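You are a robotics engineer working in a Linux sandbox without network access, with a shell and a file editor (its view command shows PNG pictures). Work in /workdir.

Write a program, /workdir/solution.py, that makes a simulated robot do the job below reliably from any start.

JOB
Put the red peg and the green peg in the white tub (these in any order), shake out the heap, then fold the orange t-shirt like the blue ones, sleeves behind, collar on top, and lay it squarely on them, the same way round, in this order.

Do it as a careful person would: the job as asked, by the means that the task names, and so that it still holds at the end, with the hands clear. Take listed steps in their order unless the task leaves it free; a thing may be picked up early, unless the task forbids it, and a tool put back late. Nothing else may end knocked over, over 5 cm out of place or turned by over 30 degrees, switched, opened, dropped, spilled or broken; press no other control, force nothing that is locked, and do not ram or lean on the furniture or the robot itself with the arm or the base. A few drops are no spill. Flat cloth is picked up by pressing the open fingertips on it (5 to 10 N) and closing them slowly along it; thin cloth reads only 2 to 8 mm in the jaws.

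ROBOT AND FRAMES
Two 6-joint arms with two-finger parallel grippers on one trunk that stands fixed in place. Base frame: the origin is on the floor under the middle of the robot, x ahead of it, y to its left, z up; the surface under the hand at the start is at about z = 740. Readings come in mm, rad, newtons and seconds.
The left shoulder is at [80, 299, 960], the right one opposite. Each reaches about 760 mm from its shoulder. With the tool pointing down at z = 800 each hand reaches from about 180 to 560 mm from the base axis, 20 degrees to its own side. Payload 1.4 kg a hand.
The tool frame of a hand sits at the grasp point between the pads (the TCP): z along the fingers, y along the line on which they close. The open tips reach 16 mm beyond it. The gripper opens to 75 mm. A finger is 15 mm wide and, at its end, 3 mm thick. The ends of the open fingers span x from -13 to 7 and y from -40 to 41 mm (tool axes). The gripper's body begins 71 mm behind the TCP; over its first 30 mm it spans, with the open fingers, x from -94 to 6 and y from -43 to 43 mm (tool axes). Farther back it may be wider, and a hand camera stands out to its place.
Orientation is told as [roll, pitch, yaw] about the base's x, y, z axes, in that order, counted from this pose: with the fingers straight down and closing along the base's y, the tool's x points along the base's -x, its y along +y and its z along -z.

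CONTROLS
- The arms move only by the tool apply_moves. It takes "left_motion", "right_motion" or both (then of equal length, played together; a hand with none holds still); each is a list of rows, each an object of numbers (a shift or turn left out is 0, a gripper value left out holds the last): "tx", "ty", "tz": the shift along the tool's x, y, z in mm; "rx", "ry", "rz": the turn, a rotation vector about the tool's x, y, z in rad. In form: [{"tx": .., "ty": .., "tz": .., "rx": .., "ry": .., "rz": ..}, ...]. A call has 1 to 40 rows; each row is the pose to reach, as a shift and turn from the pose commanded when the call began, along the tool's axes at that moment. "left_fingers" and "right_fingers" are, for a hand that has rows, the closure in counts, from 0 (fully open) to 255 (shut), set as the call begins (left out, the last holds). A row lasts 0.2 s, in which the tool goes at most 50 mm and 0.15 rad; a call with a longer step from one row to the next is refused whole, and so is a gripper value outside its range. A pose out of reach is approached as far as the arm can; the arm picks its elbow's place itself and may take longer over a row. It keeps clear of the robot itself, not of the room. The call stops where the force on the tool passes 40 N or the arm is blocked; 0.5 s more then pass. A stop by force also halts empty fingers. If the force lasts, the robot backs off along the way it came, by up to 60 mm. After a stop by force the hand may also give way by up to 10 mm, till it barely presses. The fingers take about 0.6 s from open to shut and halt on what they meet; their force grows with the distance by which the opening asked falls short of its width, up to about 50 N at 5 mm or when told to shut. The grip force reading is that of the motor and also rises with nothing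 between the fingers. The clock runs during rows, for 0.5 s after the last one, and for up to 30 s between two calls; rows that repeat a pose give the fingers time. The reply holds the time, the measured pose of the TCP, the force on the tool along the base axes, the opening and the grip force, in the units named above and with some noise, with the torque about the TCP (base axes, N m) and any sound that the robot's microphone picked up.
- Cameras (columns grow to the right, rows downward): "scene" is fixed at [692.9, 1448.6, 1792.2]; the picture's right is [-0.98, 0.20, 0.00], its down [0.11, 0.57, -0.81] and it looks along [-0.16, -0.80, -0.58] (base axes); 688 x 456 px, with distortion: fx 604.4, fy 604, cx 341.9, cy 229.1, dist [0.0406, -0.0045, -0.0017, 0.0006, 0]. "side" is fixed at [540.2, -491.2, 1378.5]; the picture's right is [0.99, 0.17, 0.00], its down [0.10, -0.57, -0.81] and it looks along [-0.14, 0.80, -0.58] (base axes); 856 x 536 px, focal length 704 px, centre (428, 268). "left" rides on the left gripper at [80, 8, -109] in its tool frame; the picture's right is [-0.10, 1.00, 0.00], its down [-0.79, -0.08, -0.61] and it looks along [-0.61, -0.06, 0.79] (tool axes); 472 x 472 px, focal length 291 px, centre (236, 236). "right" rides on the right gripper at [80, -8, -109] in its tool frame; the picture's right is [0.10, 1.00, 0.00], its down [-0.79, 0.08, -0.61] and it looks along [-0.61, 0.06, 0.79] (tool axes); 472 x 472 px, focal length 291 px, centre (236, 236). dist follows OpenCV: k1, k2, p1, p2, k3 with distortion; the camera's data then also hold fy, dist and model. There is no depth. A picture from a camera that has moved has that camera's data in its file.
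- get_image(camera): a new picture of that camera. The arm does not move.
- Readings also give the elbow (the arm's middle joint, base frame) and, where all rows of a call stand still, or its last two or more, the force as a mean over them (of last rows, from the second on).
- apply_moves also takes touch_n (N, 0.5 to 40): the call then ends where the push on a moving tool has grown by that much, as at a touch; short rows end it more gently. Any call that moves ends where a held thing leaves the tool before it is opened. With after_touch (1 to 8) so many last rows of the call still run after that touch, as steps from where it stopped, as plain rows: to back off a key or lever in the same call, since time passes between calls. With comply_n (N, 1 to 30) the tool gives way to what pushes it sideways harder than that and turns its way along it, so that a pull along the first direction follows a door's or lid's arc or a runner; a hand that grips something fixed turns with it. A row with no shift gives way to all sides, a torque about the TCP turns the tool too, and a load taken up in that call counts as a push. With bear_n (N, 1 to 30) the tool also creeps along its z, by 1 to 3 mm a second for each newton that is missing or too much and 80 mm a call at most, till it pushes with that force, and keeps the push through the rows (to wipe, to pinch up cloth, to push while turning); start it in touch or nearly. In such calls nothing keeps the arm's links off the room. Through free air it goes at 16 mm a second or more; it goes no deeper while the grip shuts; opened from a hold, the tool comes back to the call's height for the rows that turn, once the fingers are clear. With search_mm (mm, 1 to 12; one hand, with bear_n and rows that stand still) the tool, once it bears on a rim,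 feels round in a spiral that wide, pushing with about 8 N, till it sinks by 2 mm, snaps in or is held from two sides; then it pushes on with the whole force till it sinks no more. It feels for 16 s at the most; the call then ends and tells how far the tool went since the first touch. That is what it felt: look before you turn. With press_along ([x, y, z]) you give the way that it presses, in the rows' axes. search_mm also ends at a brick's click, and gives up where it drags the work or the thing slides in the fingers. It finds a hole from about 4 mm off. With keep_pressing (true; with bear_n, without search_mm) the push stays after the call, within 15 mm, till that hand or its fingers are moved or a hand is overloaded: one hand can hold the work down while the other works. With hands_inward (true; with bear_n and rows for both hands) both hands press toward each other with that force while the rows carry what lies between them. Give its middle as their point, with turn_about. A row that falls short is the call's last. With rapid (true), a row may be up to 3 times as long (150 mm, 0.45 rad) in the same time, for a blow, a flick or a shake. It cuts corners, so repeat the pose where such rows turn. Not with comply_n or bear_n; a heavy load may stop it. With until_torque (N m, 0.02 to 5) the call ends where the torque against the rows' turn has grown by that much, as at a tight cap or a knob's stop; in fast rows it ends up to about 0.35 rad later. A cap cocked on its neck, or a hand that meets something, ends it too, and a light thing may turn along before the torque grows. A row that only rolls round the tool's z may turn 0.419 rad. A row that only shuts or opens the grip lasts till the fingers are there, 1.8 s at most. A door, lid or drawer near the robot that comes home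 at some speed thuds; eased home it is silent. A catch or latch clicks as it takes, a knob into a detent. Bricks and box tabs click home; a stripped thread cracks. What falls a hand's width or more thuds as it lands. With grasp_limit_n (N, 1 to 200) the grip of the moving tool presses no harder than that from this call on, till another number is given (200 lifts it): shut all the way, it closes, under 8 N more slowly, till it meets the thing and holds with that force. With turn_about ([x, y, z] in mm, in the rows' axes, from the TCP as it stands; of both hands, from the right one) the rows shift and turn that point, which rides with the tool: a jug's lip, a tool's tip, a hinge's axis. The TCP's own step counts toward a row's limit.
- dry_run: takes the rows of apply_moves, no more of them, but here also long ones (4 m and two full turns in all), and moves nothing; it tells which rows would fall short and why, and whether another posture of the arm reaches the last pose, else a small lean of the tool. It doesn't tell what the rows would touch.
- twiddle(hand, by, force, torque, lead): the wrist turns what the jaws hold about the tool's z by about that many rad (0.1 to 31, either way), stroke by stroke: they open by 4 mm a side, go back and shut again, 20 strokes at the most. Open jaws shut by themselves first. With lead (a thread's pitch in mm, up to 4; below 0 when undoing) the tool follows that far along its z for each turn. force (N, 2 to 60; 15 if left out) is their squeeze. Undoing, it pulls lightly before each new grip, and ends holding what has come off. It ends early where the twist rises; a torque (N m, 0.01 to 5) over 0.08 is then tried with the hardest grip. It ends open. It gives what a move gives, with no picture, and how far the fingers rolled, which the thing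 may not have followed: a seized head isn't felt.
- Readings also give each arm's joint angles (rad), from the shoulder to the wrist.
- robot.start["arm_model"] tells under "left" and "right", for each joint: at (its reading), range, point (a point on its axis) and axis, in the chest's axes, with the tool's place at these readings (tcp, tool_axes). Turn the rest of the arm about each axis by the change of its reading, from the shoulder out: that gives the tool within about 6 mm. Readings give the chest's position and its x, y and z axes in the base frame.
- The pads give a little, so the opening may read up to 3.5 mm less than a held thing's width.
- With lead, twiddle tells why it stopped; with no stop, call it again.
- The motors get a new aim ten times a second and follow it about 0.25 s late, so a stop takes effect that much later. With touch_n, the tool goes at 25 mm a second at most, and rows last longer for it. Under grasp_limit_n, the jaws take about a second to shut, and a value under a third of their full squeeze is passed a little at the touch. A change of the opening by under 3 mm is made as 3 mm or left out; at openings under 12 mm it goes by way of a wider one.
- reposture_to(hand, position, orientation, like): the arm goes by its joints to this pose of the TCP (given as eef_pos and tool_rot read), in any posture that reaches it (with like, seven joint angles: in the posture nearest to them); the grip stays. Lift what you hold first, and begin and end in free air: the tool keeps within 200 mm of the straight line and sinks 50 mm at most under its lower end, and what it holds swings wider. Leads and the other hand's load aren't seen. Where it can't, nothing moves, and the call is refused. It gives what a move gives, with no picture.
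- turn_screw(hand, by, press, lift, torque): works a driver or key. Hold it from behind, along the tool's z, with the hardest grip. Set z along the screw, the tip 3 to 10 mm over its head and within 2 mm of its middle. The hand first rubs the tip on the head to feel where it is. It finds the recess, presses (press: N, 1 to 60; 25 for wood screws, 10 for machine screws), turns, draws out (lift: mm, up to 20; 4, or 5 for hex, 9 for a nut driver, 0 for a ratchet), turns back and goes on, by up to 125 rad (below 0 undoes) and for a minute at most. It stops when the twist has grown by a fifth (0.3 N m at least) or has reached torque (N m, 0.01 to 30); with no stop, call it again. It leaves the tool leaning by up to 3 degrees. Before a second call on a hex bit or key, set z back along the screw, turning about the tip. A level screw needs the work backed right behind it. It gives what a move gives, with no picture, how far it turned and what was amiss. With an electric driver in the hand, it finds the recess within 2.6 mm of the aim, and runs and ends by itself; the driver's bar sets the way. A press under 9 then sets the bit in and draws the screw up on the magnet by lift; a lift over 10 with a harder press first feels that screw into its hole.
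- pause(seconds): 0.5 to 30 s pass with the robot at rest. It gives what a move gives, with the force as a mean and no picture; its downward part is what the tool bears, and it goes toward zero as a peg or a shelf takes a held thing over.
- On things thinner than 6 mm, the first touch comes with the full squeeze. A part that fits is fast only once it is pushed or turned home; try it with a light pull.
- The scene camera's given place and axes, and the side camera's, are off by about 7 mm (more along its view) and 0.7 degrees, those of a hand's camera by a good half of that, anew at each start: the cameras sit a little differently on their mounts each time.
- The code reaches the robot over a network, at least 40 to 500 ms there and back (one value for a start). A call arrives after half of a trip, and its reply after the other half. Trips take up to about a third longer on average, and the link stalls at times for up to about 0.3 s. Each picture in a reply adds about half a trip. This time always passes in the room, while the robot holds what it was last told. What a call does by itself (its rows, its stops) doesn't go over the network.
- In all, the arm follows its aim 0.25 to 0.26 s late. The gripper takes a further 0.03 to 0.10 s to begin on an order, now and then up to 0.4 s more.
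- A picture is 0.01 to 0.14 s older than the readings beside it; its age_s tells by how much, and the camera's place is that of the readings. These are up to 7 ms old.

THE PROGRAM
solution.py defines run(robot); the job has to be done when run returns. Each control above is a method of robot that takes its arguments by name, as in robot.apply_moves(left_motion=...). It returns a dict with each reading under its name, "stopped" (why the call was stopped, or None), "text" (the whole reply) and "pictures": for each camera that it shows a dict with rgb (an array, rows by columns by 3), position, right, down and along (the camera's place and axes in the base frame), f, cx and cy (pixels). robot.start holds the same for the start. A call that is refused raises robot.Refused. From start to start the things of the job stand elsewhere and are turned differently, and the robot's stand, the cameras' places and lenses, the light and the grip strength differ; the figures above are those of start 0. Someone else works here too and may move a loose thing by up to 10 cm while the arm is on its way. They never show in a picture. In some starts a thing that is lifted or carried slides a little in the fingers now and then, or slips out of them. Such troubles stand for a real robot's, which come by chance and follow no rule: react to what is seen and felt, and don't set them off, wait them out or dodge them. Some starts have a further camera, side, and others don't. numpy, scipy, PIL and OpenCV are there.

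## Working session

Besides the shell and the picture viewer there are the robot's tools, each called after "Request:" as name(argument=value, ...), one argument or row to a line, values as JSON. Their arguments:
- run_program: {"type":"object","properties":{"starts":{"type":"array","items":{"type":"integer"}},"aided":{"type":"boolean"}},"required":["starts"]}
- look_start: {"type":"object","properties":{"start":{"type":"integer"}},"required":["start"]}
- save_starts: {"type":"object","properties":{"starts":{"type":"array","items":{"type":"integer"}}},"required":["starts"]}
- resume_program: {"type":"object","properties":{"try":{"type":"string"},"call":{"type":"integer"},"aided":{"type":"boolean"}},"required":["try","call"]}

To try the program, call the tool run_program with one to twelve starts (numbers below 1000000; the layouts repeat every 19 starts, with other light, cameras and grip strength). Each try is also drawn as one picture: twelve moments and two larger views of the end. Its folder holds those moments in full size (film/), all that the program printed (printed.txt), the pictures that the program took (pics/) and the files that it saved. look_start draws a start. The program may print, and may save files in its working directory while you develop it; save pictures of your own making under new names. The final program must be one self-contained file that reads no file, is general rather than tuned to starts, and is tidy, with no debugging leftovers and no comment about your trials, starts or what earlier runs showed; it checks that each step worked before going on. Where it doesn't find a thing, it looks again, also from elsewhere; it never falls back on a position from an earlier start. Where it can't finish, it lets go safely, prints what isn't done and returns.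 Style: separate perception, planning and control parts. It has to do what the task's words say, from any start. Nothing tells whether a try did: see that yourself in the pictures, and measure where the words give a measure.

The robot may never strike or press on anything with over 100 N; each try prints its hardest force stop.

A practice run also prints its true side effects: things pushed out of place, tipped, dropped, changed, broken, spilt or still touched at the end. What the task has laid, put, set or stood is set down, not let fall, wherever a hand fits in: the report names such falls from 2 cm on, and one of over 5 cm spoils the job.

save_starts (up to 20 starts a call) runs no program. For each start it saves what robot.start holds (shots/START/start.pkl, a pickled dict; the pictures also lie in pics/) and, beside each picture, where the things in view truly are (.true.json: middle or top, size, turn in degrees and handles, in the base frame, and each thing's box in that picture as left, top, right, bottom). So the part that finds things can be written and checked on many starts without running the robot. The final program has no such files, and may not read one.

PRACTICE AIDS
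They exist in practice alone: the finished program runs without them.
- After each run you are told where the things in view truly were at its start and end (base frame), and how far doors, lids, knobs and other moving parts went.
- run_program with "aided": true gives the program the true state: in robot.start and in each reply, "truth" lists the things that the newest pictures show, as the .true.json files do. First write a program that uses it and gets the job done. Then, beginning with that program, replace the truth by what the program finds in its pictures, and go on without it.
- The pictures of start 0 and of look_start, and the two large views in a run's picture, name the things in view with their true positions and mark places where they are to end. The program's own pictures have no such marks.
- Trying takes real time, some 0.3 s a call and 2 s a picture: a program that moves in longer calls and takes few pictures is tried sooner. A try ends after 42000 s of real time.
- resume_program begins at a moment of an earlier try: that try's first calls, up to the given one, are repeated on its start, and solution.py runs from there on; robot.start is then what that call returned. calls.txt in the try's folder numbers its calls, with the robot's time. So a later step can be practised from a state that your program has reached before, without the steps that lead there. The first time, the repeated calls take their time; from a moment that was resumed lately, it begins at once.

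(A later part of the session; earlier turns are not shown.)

Request:
run_program(
  starts=[187,1055,1082,1102,1141,1020,1061,1001,1072,1050,1159,1031],
)

```text
start 187: the program ran to its end; ended at 405 s after 173 calls; force stops 0; side effects: none; picture: runs/053_start187/film.png
truly, at the start (base frame, mm): red peg middle [471.0, 288.0, 748.0], turned -51.0 degrees; peg tub top [497.0, 441.0, 744.0], turned -87.0 degrees; green peg middle [549.0, 259.0, 748.0], turned -97.0 degrees; orange t-shirt middle [588.0, -9.0, 767.0], its own corners (two of the hem, then the upper outer ends) [[572.0, 22.0, 745.0], [567.0, -5.0, 741.0], [499.0, -69.0, 741.0], [684.0, 14.0, 742.0]], the middle of its top edge [600.0, -54.0, 743.0], 22% lying open; white tub middle [497.0, 441.0, 763.0], turned -87.0 degrees; brown carton back wall middle [425.0, 34.0, 675.0], turned to 89.8 degrees (shut 90.0, open 0.0); folded blue t-shirt middle [464.0, -368.0, 771.0], turned -96.0 degrees
truly, at the end (base frame, mm): red peg middle [489.0, 458.0, 752.0], turned 28.0 degrees; peg tub top [502.0, 441.0, 744.0], turned -91.0 degrees; green peg middle [501.0, 427.0, 752.0], turned 16.0 degrees; orange t-shirt middle [461.0, -378.0, 794.0], its own corners (two of the hem, then the upper outer ends) [[556.0, -346.0, 790.0], [518.0, -464.0, 783.0], [535.0, -355.0, 799.0], [490.0, -408.0, 791.0]], the middle of its top edge [574.0, -387.0, 783.0], 29% lying open
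truly, parts that move: brown carton back wall turns from 90 (shut) to 0 (open) degrees: 89.8 at the start, 89.8 to 89.8 on the way, 89.8 at the end
The folded t-shirt is off in its corners.
Done.

start 1055: the program ran to its end; ended at 271 s after 113 calls; force stops 0; side effects: none; picture: runs/053_start1055/film.png
truly, at the start (base frame, mm): red peg middle [502.0, 283.0, 748.0], turned -92.0 degrees; peg tub top [487.0, 412.0, 744.0], turned -92.0 degrees; green peg middle [578.0, 281.0, 748.0], turned -105.0 degrees; orange t-shirt middle [598.0, -19.0, 770.0], its own corners (two of the hem, then the upper outer ends) [[590.0, 52.0, 742.0], [596.0, -3.0, 741.0], [496.0, -55.0, 741.0], [673.0, 41.0, 741.0]], the middle of its top edge [571.0, -104.0, 745.0], 20% lying open; white tub middle [487.0, 412.0, 763.0], turned -92.0 degrees; brown carton back wall middle [425.0, 34.0, 675.0], turned to 89.8 degrees (shut 90.0, open 0.0); folded blue t-shirt middle [475.0, -374.0, 771.0], turned -94.0 degrees
truly, at the end (base frame, mm): red peg middle [486.0, 436.0, 752.0], turned 15.0 degrees; peg tub top [495.0, 424.0, 744.0], turned -88.0 degrees; green peg middle [498.0, 412.0, 752.0], turned 8.0 degrees; orange t-shirt middle [472.0, -385.0, 794.0], its own corners (two of the hem, then the upper outer ends) [[532.0, -356.0, 793.0], [554.0, -430.0, 791.0], [522.0, -370.0, 787.0], [522.0, -433.0, 797.0]], the middle of its top edge [586.0, -414.0, 781.0], 29% lying open
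truly, parts that move: brown carton back wall turns from 90 (shut) to 0 (open) degrees: 89.8 at the start, 89.8 to 89.8 on the way, 89.8 at the end
Done.

start 1082: the program ran to its end; ended at 918 s after 337 calls; force stops 0; side effects: none; picture: runs/053_start1082/film.png
truly, at the start (base frame, mm): red peg middle [488.0, 308.0, 748.0], turned -76.0 degrees; peg tub top [492.0, 474.0, 744.0], turned -82.0 degrees; green peg middle [565.0, 319.0, 748.0], turned -105.0 degrees; orange t-shirt middle [582.0, 39.0, 767.0], its own corners (two of the hem, then the upper outer ends) [[598.0, 8.0, 745.0], [603.0, 35.0, 741.0], [671.0, 99.0, 741.0], [486.0, 16.0, 742.0]], the middle of its top edge [570.0, 84.0, 743.0], 22% lying open; white tub middle [492.0, 474.0, 763.0], turned -82.0 degrees; folded blue t-shirt middle [460.0, -350.0, 771.0], turned -111.0 degrees
truly, at the end (base frame, mm): red peg middle [480.0, 495.0, 752.0], turned 27.0 degrees; peg tub top [495.0, 477.0, 744.0], turned -80.0 degrees; green peg middle [499.0, 466.0, 752.0], turned 23.0 degrees; orange t-shirt middle [460.0, -362.0, 795.0], its own corners (two of the hem, then the upper outer ends) [[534.0, -384.0, 783.0], [497.0, -442.0, 791.0], [535.0, -346.0, 797.0], [506.0, -396.0, 789.0]], the middle of its top edge [566.0, -410.0, 775.0], 28% lying open
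The folded t-shirt is off in its corners.
The folded t-shirt is off in its middle.
Done.

start 1102: the program ran to its end; ended at 216 s after 109 calls; force stops 0; side effects: none; picture: runs/053_start1102/film.png
truly, at the start (base frame, mm): red peg middle [489.0, 261.0, 748.0], turned -97.0 degrees; peg tub top [537.0, 406.0, 744.0], turned -81.0 degrees; green peg middle [546.0, 273.0, 748.0], turned -96.0 degrees; orange t-shirt middle [582.0, -11.0, 767.0], its own corners (two of the hem, then the upper outer ends) [[598.0, -42.0, 745.0], [603.0, -15.0, 741.0], [671.0, 49.0, 741.0], [486.0, -34.0, 742.0]], the middle of its top edge [570.0, 34.0, 743.0], 22% lying open; white tub middle [537.0, 406.0, 763.0], turned -81.0 degrees
truly, at the end (base frame, mm): red peg middle [534.0, 427.0, 752.0], turned -167.0 degrees; peg tub top [537.0, 406.0, 744.0], turned -81.0 degrees; green peg middle [541.0, 396.0, 752.0], turned 17.0 degrees; orange t-shirt middle [512.0, -395.0, 794.0], its own corners (two of the hem, then the upper outer ends) [[550.0, -308.0, 793.0], [605.0, -398.0, 785.0], [521.0, -318.0, 800.0], [590.0, -385.0, 793.0]], the middle of its top edge [622.0, -351.0, 783.0], 28% lying open
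Done.

start 1141: the program ran to its end; ended at 292 s after 135 calls; force stops 0; side effects: none; picture: runs/053_start1141/film.png
truly, at the start (base frame, mm): red peg middle [465.0, 284.0, 748.0], turned -111.0 degrees; peg tub top [515.0, 426.0, 744.0], turned -75.0 degrees; green peg middle [572.0, 292.0, 748.0], turned -123.0 degrees; orange t-shirt middle [598.0, -9.0, 769.0], its own corners (two of the hem, then the upper outer ends) [[635.0, -25.0, 741.0], [584.0, -28.0, 741.0], [483.0, -28.0, 741.0], [639.0, 50.0, 741.0]], the middle of its top edge [576.0, -17.0, 789.0], 20% lying open; white tub middle [515.0, 426.0, 763.0], turned -75.0 degrees
truly, at the end (base frame, mm): red peg middle [510.0, 446.0, 752.0], turned -165.0 degrees; peg tub top [516.0, 427.0, 744.0], turned -75.0 degrees; green peg middle [521.0, 416.0, 752.0], turned -164.0 degrees; orange t-shirt middle [496.0, -380.0, 795.0], its own corners (two of the hem, then the upper outer ends) [[575.0, -387.0, 786.0], [524.0, -446.0, 783.0], [563.0, -378.0, 801.0], [519.0, -429.0, 798.0]], the middle of its top edge [602.0, -415.0, 789.0], 28% lying open
Setback with the t-shirt: the cloth is not between the fingers.
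Done.

start 1020: the program ran to its end; ended at 2271 s after 782 calls; force stops 0; side effects: none; picture: runs/053_start1020/film.png
truly, at the start (base frame, mm): red peg middle [514.0, 254.0, 748.0], turned -90.0 degrees; peg tub top [515.0, 442.0, 744.0], turned -87.0 degrees; green peg middle [571.0, 282.0, 748.0], turned -76.0 degrees; orange t-shirt middle [572.0, -1.0, 770.0], its own corners (two of the hem, then the upper outer ends) [[580.0, -72.0, 742.0], [574.0, -17.0, 741.0], [674.0, 35.0, 741.0], [497.0, -61.0, 741.0]], the middle of its top edge [599.0, 84.0, 745.0], 20% lying open; white tub middle [515.0, 442.0, 763.0], turned -87.0 degrees; folded blue t-shirt middle [481.0, -404.0, 771.0], turned -72.0 degrees
truly, at the end (base frame, mm): red peg middle [510.0, 465.0, 752.0], turned 24.0 degrees; peg tub top [519.0, 446.0, 744.0], turned -86.0 degrees; green peg middle [523.0, 436.0, 752.0], turned -167.0 degrees; orange t-shirt middle [454.0, -410.0, 796.0], its own corners (two of the hem, then the upper outer ends) [[557.0, -337.0, 794.0], [540.0, -458.0, 784.0], [530.0, -461.0, 800.0], [496.0, -390.0, 786.0]], the middle of its top edge [566.0, -417.0, 786.0], 26% lying open
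Setback with the t-shirt: stopped in row 5 (left hand): the held thing left the tool; the commanded pose is now the measured one.
Setback with the t-shirt: the cloth is not between the fingers.
Setback with the t-shirt: the cloth is not between the fingers.
The folded t-shirt is off in its size.
The folded t-shirt is off in its middle.
The folded t-shirt is off in its middle.
Setback with the t-shirt: the fold line is out of reach.
Setback with the t-shirt: the fold line is out of reach.
The folded t-shirt is off in its corners.
The folded t-shirt is off in its size.
The folded t-shirt is off in its size.
Done.

start 1061: the program ran to its end; ended at 1853 s after 740 calls; force stops 0; side effects: none; picture: runs/053_start1061/film.png
truly, at the start (base frame, mm): red peg middle [471.0, 288.0, 748.0], turned -51.0 degrees; peg tub top [497.0, 441.0, 744.0], turned -87.0 degrees; green peg middle [549.0, 259.0, 748.0], turned -97.0 degrees; orange t-shirt middle [588.0, -9.0, 767.0], its own corners (two of the hem, then the upper outer ends) [[572.0, 22.0, 745.0], [567.0, -5.0, 741.0], [499.0, -69.0, 741.0], [684.0, 14.0, 742.0]], the middle of its top edge [600.0, -54.0, 743.0], 22% lying open; white tub middle [497.0, 441.0, 763.0], turned -87.0 degrees
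truly, at the end (base frame, mm): red peg middle [486.0, 461.0, 752.0], turned 30.0 degrees; peg tub top [501.0, 443.0, 744.0], turned -87.0 degrees; green peg middle [502.0, 429.0, 752.0], turned 18.0 degrees; orange t-shirt middle [429.0, -387.0, 796.0], its own corners (two of the hem, then the upper outer ends) [[494.0, -398.0, 783.0], [514.0, -402.0, 798.0], [516.0, -374.0, 801.0], [430.0, -427.0, 811.0]], the middle of its top edge [541.0, -400.0, 783.0], 27% lying open
The folded t-shirt is off in its size.
The folded t-shirt is off in its size.
Setback with the t-shirt: the pile is out of reach.
Setback with the t-shirt: the pile is out of reach.
Setback with the t-shirt: the pile is out of reach.
Setback with the t-shirt: stopped in row 9 (left hand): the held thing left the tool; the commanded pose is now the measured one.
The folded t-shirt is off in its edges.
The folded t-shirt is off in its size.
Setback with the t-shirt: the pile is out of reach.
Setback with the t-shirt: the pile is out of reach.
Setback with the t-shirt: the pile is out of reach.
Done.

start 1001: the program ran to its end; ended at 2398 s after 881 calls; force stops 0; side effects: none; picture: runs/053_start1001/film.png
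truly, at the start (base frame, mm): red peg middle [514.0, 254.0, 748.0], turned -90.0 degrees; peg tub top [515.0, 442.0, 744.0], turned -87.0 degrees; green peg middle [571.0, 282.0, 748.0], turned -76.0 degrees; orange t-shirt middle [572.0, -1.0, 770.0], its own corners (two of the hem, then the upper outer ends) [[580.0, -72.0, 742.0], [574.0, -17.0, 741.0], [674.0, 35.0, 741.0], [497.0, -61.0, 741.0]], the middle of its top edge [599.0, 84.0, 745.0], 20% lying open; white tub middle [515.0, 442.0, 763.0], turned -87.0 degrees
truly, at the end (base frame, mm): red peg middle [504.0, 461.0, 752.0], turned 20.0 degrees; peg tub top [516.0, 442.0, 744.0], turned -89.0 degrees; green peg middle [516.0, 429.0, 752.0], turned -168.0 degrees; orange t-shirt middle [480.0, -410.0, 794.0], its own corners (two of the hem, then the upper outer ends) [[538.0, -337.0, 783.0], [555.0, -443.0, 783.0], [552.0, -373.0, 794.0], [543.0, -399.0, 791.0]], the middle of its top edge [592.0, -368.0, 780.0], 30% lying open
The folded t-shirt is off in its middle.
The folded t-shirt is off in its middle.
Setback with the t-shirt: stopped in row 11 (right hand): the held thing left the tool; the commanded pose is now the measured one.
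Setback with the t-shirt: stopped in row 12 (left hand): the held thing left the tool; the commanded pose is now the measured one.
The folded t-shirt is off in its corners.
Done.

start 1072: the program ran to its end; ended at 972 s after 399 calls; force stops 0; side effects: none; picture: runs/053_start1072/film.png
truly, at the start (base frame, mm): red peg middle [485.0, 281.0, 748.0], turned -87.0 degrees; peg tub top [486.0, 412.0, 744.0], turned -79.0 degrees; green peg middle [562.0, 255.0, 748.0], turned -88.0 degrees; orange t-shirt middle [588.0, -9.0, 767.0], its own corners (two of the hem, then the upper outer ends) [[572.0, 22.0, 745.0], [567.0, -5.0, 741.0], [499.0, -69.0, 741.0], [684.0, 14.0, 742.0]], the middle of its top edge [600.0, -54.0, 743.0], 22% lying open; white tub middle [486.0, 412.0, 763.0], turned -79.0 degrees; folded blue t-shirt middle [481.0, -371.0, 771.0], turned -80.0 degrees
truly, at the end (base frame, mm): red peg middle [483.0, 439.0, 752.0], turned 25.0 degrees; peg tub top [493.0, 424.0, 744.0], turned -77.0 degrees; green peg middle [494.0, 412.0, 752.0], turned -163.0 degrees; orange t-shirt middle [483.0, -373.0, 795.0], its own corners (two of the hem, then the upper outer ends) [[562.0, -291.0, 783.0], [584.0, -413.0, 791.0], [537.0, -328.0, 804.0], [536.0, -376.0, 796.0]], the middle of its top edge [590.0, -372.0, 783.0], 28% lying open
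The folded t-shirt is off in its size.
Done.

start 1050: the program ran to its end; ended at 619 s after 248 calls; force stops 0; side effects: none; picture: runs/053_start1050/film.png
truly, at the start (base frame, mm): red peg middle [486.0, 298.0, 748.0], turned -76.0 degrees; peg tub top [520.0, 434.0, 744.0], turned -95.0 degrees; green peg middle [558.0, 270.0, 748.0], turned -116.0 degrees; orange t-shirt middle [588.0, -9.0, 767.0], its own corners (two of the hem, then the upper outer ends) [[572.0, 22.0, 745.0], [567.0, -5.0, 741.0], [499.0, -69.0, 741.0], [684.0, 14.0, 742.0]], the middle of its top edge [600.0, -54.0, 743.0], 22% lying open; brown carton back wall middle [425.0, 34.0, 675.0], turned to 89.8 degrees (shut 90.0, open 0.0); white tub middle [520.0, 434.0, 763.0], turned -95.0 degrees
truly, at the end (base frame, mm): red peg middle [508.0, 453.0, 752.0], turned 23.0 degrees; peg tub top [520.0, 435.0, 744.0], turned -94.0 degrees; green peg middle [516.0, 425.0, 752.0], turned 16.0 degrees; orange t-shirt middle [480.0, -379.0, 795.0], its own corners (two of the hem, then the upper outer ends) [[528.0, -312.0, 788.0], [567.0, -386.0, 793.0], [511.0, -313.0, 799.0], [540.0, -363.0, 792.0]], the middle of its top edge [587.0, -328.0, 783.0], 28% lying open
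truly, parts that move: brown carton back wall turns from 90 (shut) to 0 (open) degrees: 89.8 at the start, 89.8 to 89.8 on the way, 89.8 at the end
The folded t-shirt is off in its middle.
Done.

start 1159: the program ran to its end; ended at 219 s after 109 calls; force stops 0; side effects: none; picture: runs/053_start1159/film.png
truly, at the start (base frame, mm): red peg middle [489.0, 261.0, 748.0], turned -97.0 degrees; peg tub top [537.0, 406.0, 744.0], turned -81.0 degrees; green peg middle [546.0, 273.0, 748.0], turned -96.0 degrees; orange t-shirt middle [582.0, -11.0, 767.0], its own corners (two of the hem, then the upper outer ends) [[598.0, -42.0, 745.0], [603.0, -15.0, 741.0], [671.0, 49.0, 741.0], [486.0, -34.0, 742.0]], the middle of its top edge [570.0, 34.0, 743.0], 22% lying open; white tub middle [537.0, 406.0, 763.0], turned -81.0 degrees
truly, at the end (base frame, mm): red peg middle [534.0, 426.0, 752.0], turned -171.0 degrees; peg tub top [537.0, 406.0, 744.0], turned -81.0 degrees; green peg middle [537.0, 394.0, 752.0], turned 8.0 degrees; orange t-shirt middle [510.0, -388.0, 794.0], its own corners (two of the hem, then the upper outer ends) [[540.0, -295.0, 791.0], [607.0, -372.0, 786.0], [539.0, -317.0, 790.0], [583.0, -417.0, 800.0]], the middle of its top edge [614.0, -339.0, 783.0], 28% lying open
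Done.

start 1031: the program ran to its end; ended at 709 s after 281 calls; force stops 0; side effects: none; picture: runs/053_start1031/film.png
truly, at the start (base frame, mm): red peg middle [486.0, 298.0, 748.0], turned -76.0 degrees; peg tub top [520.0, 434.0, 744.0], turned -95.0 degrees; green peg middle [558.0, 270.0, 748.0], turned -116.0 degrees; orange t-shirt middle [588.0, -9.0, 767.0], its own corners (two of the hem, then the upper outer ends) [[572.0, 22.0, 745.0], [567.0, -5.0, 741.0], [499.0, -69.0, 741.0], [684.0, 14.0, 742.0]], the middle of its top edge [600.0, -54.0, 743.0], 22% lying open; white tub middle [520.0, 434.0, 763.0], turned -95.0 degrees
truly, at the end (base frame, mm): red peg middle [510.0, 455.0, 752.0], turned 16.0 degrees; peg tub top [521.0, 435.0, 744.0], turned -95.0 degrees; green peg middle [516.0, 424.0, 752.0], turned 12.0 degrees; orange t-shirt middle [481.0, -378.0, 794.0], its own corners (two of the hem, then the upper outer ends) [[530.0, -336.0, 788.0], [573.0, -400.0, 789.0], [528.0, -310.0, 792.0], [522.0, -357.0, 789.0]], the middle of its top edge [584.0, -311.0, 777.0], 29% lying open
The folded t-shirt is off in its corners.
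The folded t-shirt is off in its middle.
Done.
```

```bash
cd /workdir && cat dev/keep.sh && ls runs | tail -30 && ls runs/053_start1061 | head -20 && ls runs/053_start1061/pics | wc -l && wc -l src/*.py
```

```text
#!/bin/sh
cd /workdir; for d in runs/$1_start*; do n=$(basename $d); mkdir -p keep/$n; cp $d/pics/*.png keep/$n/; done; du -sh keep
043_start171
043_start172
043_start173
043_start174
043_start175
043_start176
044_start177
044_start178
044_start179
044_start180
044_start181
044_start182
044_start183
044_start184
044_start185
044_start186
044_start187
044_start188
053_start1001
053_start1020
053_start1031
053_start1050
053_start1055
053_start1061
053_start1072
053_start1082
053_start1102
053_start1141
053_start1159
053_start187
calls.txt
film
film.png
pics
printed.txt
solution.py
440
    56 src/a_head.py
    93 src/b_kin.py
   108 src/c_view.py
   291 src/d_calib.py
    48 src/e_things.py
   133 src/f_cloth.py
   191 src/g_shirt.py
   246 src/m_paths.py
   221 src/n_moves.py
   166 src/r_rig.py
   186 src/s_job.py
   288 src/t_shirt.py
    36 src/u_run.py
  2063 total
```

```bash
cd /workdir && cat dev/off.py && cat dev/v21.py
```

```text
# offline access to any try from its pictures alone
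import sys,glob,json,os,pickle
from multiprocessing import Pool
SRC=os.environ.get('SRC')
exec(open(SRC).read() if SRC else ''.join(open(f).read() for f in sorted(glob.glob('/workdir/src/*.py'))))
class Try:
    def __init__(s,d,gain=1.0,cache=True):
        s.d=d if '/' in d else '/workdir/runs/'+d;s.name=os.path.basename(s.d);s.models={h:ArmModel(h) for h in HANDS};s.gain=gain
        s.fs=[f for f in sorted(glob.glob(s.d+'/pics/*.json'),key=lambda f:(int(os.path.basename(f).split('_')[0]),f)) if f.endswith(('_left.json','_right.json'))]
        c='/tmp/cal_%s_%s.pkl'%(s.name,os.environ.get('TAG','a'))
        if cache and os.path.exists(c):
            for h,m in pickle.load(open(c,'rb')).items(): s.models[h].__dict__.update(m)
        else:
            s.agree=Calibration(s.models,[s.view(f) for f in s.fs[:16]]).run()
            if cache: pickle.dump({h:m.__dict__ for h,m in s.models.items()},open(c,'wb'))
    def rgb(s,f):
        p=f[:-4]+'png';im=cv2.imread(p if os.path.exists(p) else p.replace('/runs/','/keep/').replace('/pics/','/'))[...,::-1]
        return im if s.gain==1 else np.clip(im*s.gain+0.5,0,255).astype(np.uint8)
    def view(s,f,opening=None):
        h=f.split('_')[-1][:-5];p=json.load(open(f));p['rgb']=s.rgb(f)
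        v=View(h,p);ax=v.axes.T@CAMERA_AXES[h];v=s.models[h].view(p,inverse(h,v.position-ax@CAMERA_PLACE[h],ax))
        if opening is not None: v.hidden=s.models[h].hidden_at(opening)
        return v
    def at(s,n,opening=None): return s.view([f for f in s.fs if int(os.path.basename(f).split('_')[0])==n][0],opening)
def mont(ims,C,size=None,lab=None):
    ims=[cv2.resize(np.ascontiguousarray(i),size,interpolation=cv2.INTER_AREA) if size else i.copy() for i in ims]
    for i,l in zip(ims,lab or []): cv2.putText(i,l,(4,18),0,.55,(255,255,255),2)
    while len(ims)%C: ims.append(ims[0]*0)
    cv2.imwrite('/workdir/view/a.png',np.vstack([np.hstack(ims[i:i+C]) for i in range(0,len(ims),C)]))
# clean build: rebuild the calibration from the pictures, then measure every inspected packet
import sys,glob,json,os
from multiprocessing import Pool
exec(''.join(open(f).read() for f in sorted(glob.glob('/workdir/src/*.py'))))
def one(d):
    models={h:ArmModel(h) for h in HANDS}
    fs=[f for f in sorted(glob.glob(d+'/pics/*.json'),key=lambda f:(int(os.path.basename(f).split('_')[0]),f)) if f.endswith(('_left.json','_right.json'))]
    def view(f,opening=None):
        h=f.split('_')[-1][:-5];p=json.load(open(f));p['rgb']=cv2.imread(f.replace('/runs/','/keep/').replace('/pics/','/')[:-4]+'png')[...,::-1]
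        v=View(h,p);ax=v.axes.T@CAMERA_AXES[h];v=models[h].view(p,inverse(h,v.position-ax@CAMERA_PLACE[h],ax))
        if opening is not None: v.hidden=models[h].hidden_at(opening)
        return v
    Calibration(models,[view(f) for f in fs[:16]]).run()
    J=[json.load(open(f)) for f in fs]
    across=[i for i,j in enumerate(J) if j['along'][2]>-0.35 and 'left' in os.path.basename(fs[i])]
    out=[];ims=[]
    for i in across:
        pile=next(p for p in (find_pile([view(fs[k])]) for k in range(i-3,15,-1) if 'right' in os.path.basename(fs[k]) and 'right' in os.path.basename(fs[k-1])) if p)
        V=[view(fs[i+1],0),view(fs[i+2],75)];c=Cloth(V,z=PILE_Z+11);fl=packet_flaws(c,pile);fl['hump']=(packet_top(view(fs[i]),pile)-PILE_Z-30)/20
        lo,hi=np.percentile(pile.local(c.outline),[1,99],axis=0)
        out.append('%s pile %s %d | sides %4.0f %4.0f collar %4.0f fold %4.0f | '%(d[-3:],pile.middle.round(),np.degrees(wrap(pile.collar_heading)),-lo[0]-pile.size[0]/2,hi[0]-pile.size[0]/2,-lo[1]-pile.size[1]/2,hi[1]-pile.size[1]/2)+' '.join('%s%.2f'%(k[0],v) for k,v in fl.items()))
        R=150;u=np.arange(-R,R,1.0);pts=pile.place(np.dstack(np.meshgrid(u,u)));P=np.dstack([pts,np.full(pts.shape[:2],793)])
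        im=V[1].sample(V[1].rgb,P);m=V[1].sample(V[1].hidden,P)>0.1;im[m]=V[0].sample(V[0].rgb,P)[m];im=im[...,::-1].astype(np.uint8).copy()
        cv2.rectangle(im,(int(R-94.5),int(R-114.5)),(int(R+94.5),int(R+114.5)),(0,255,0),1);cv2.putText(im,'%s.%d'%(d.split('start')[-1],len(ims)),(4,18),0,.55,(255,255,255),2);ims.append(im)
    return out,ims
if __name__=='__main__':
    res=Pool(4).map(one,sorted(glob.glob('/workdir/runs/%s_start*'%sys.argv[1])))
    res=[r for r in res if r[0]]
    for out,_ in res: print('\n'.join(out),'*')
    ims=[i for _,l in res for i in (l if sys.argv[2:] else l[-1:])];C=6 if sys.argv[2:] else 4
    while len(ims)%C: ims.append(ims[0]*0)
    cv2.imwrite('/workdir/view/a.png',np.vstack([np.hstack(ims[i:i+C]) for i in range(0,len(ims),C)]))
```

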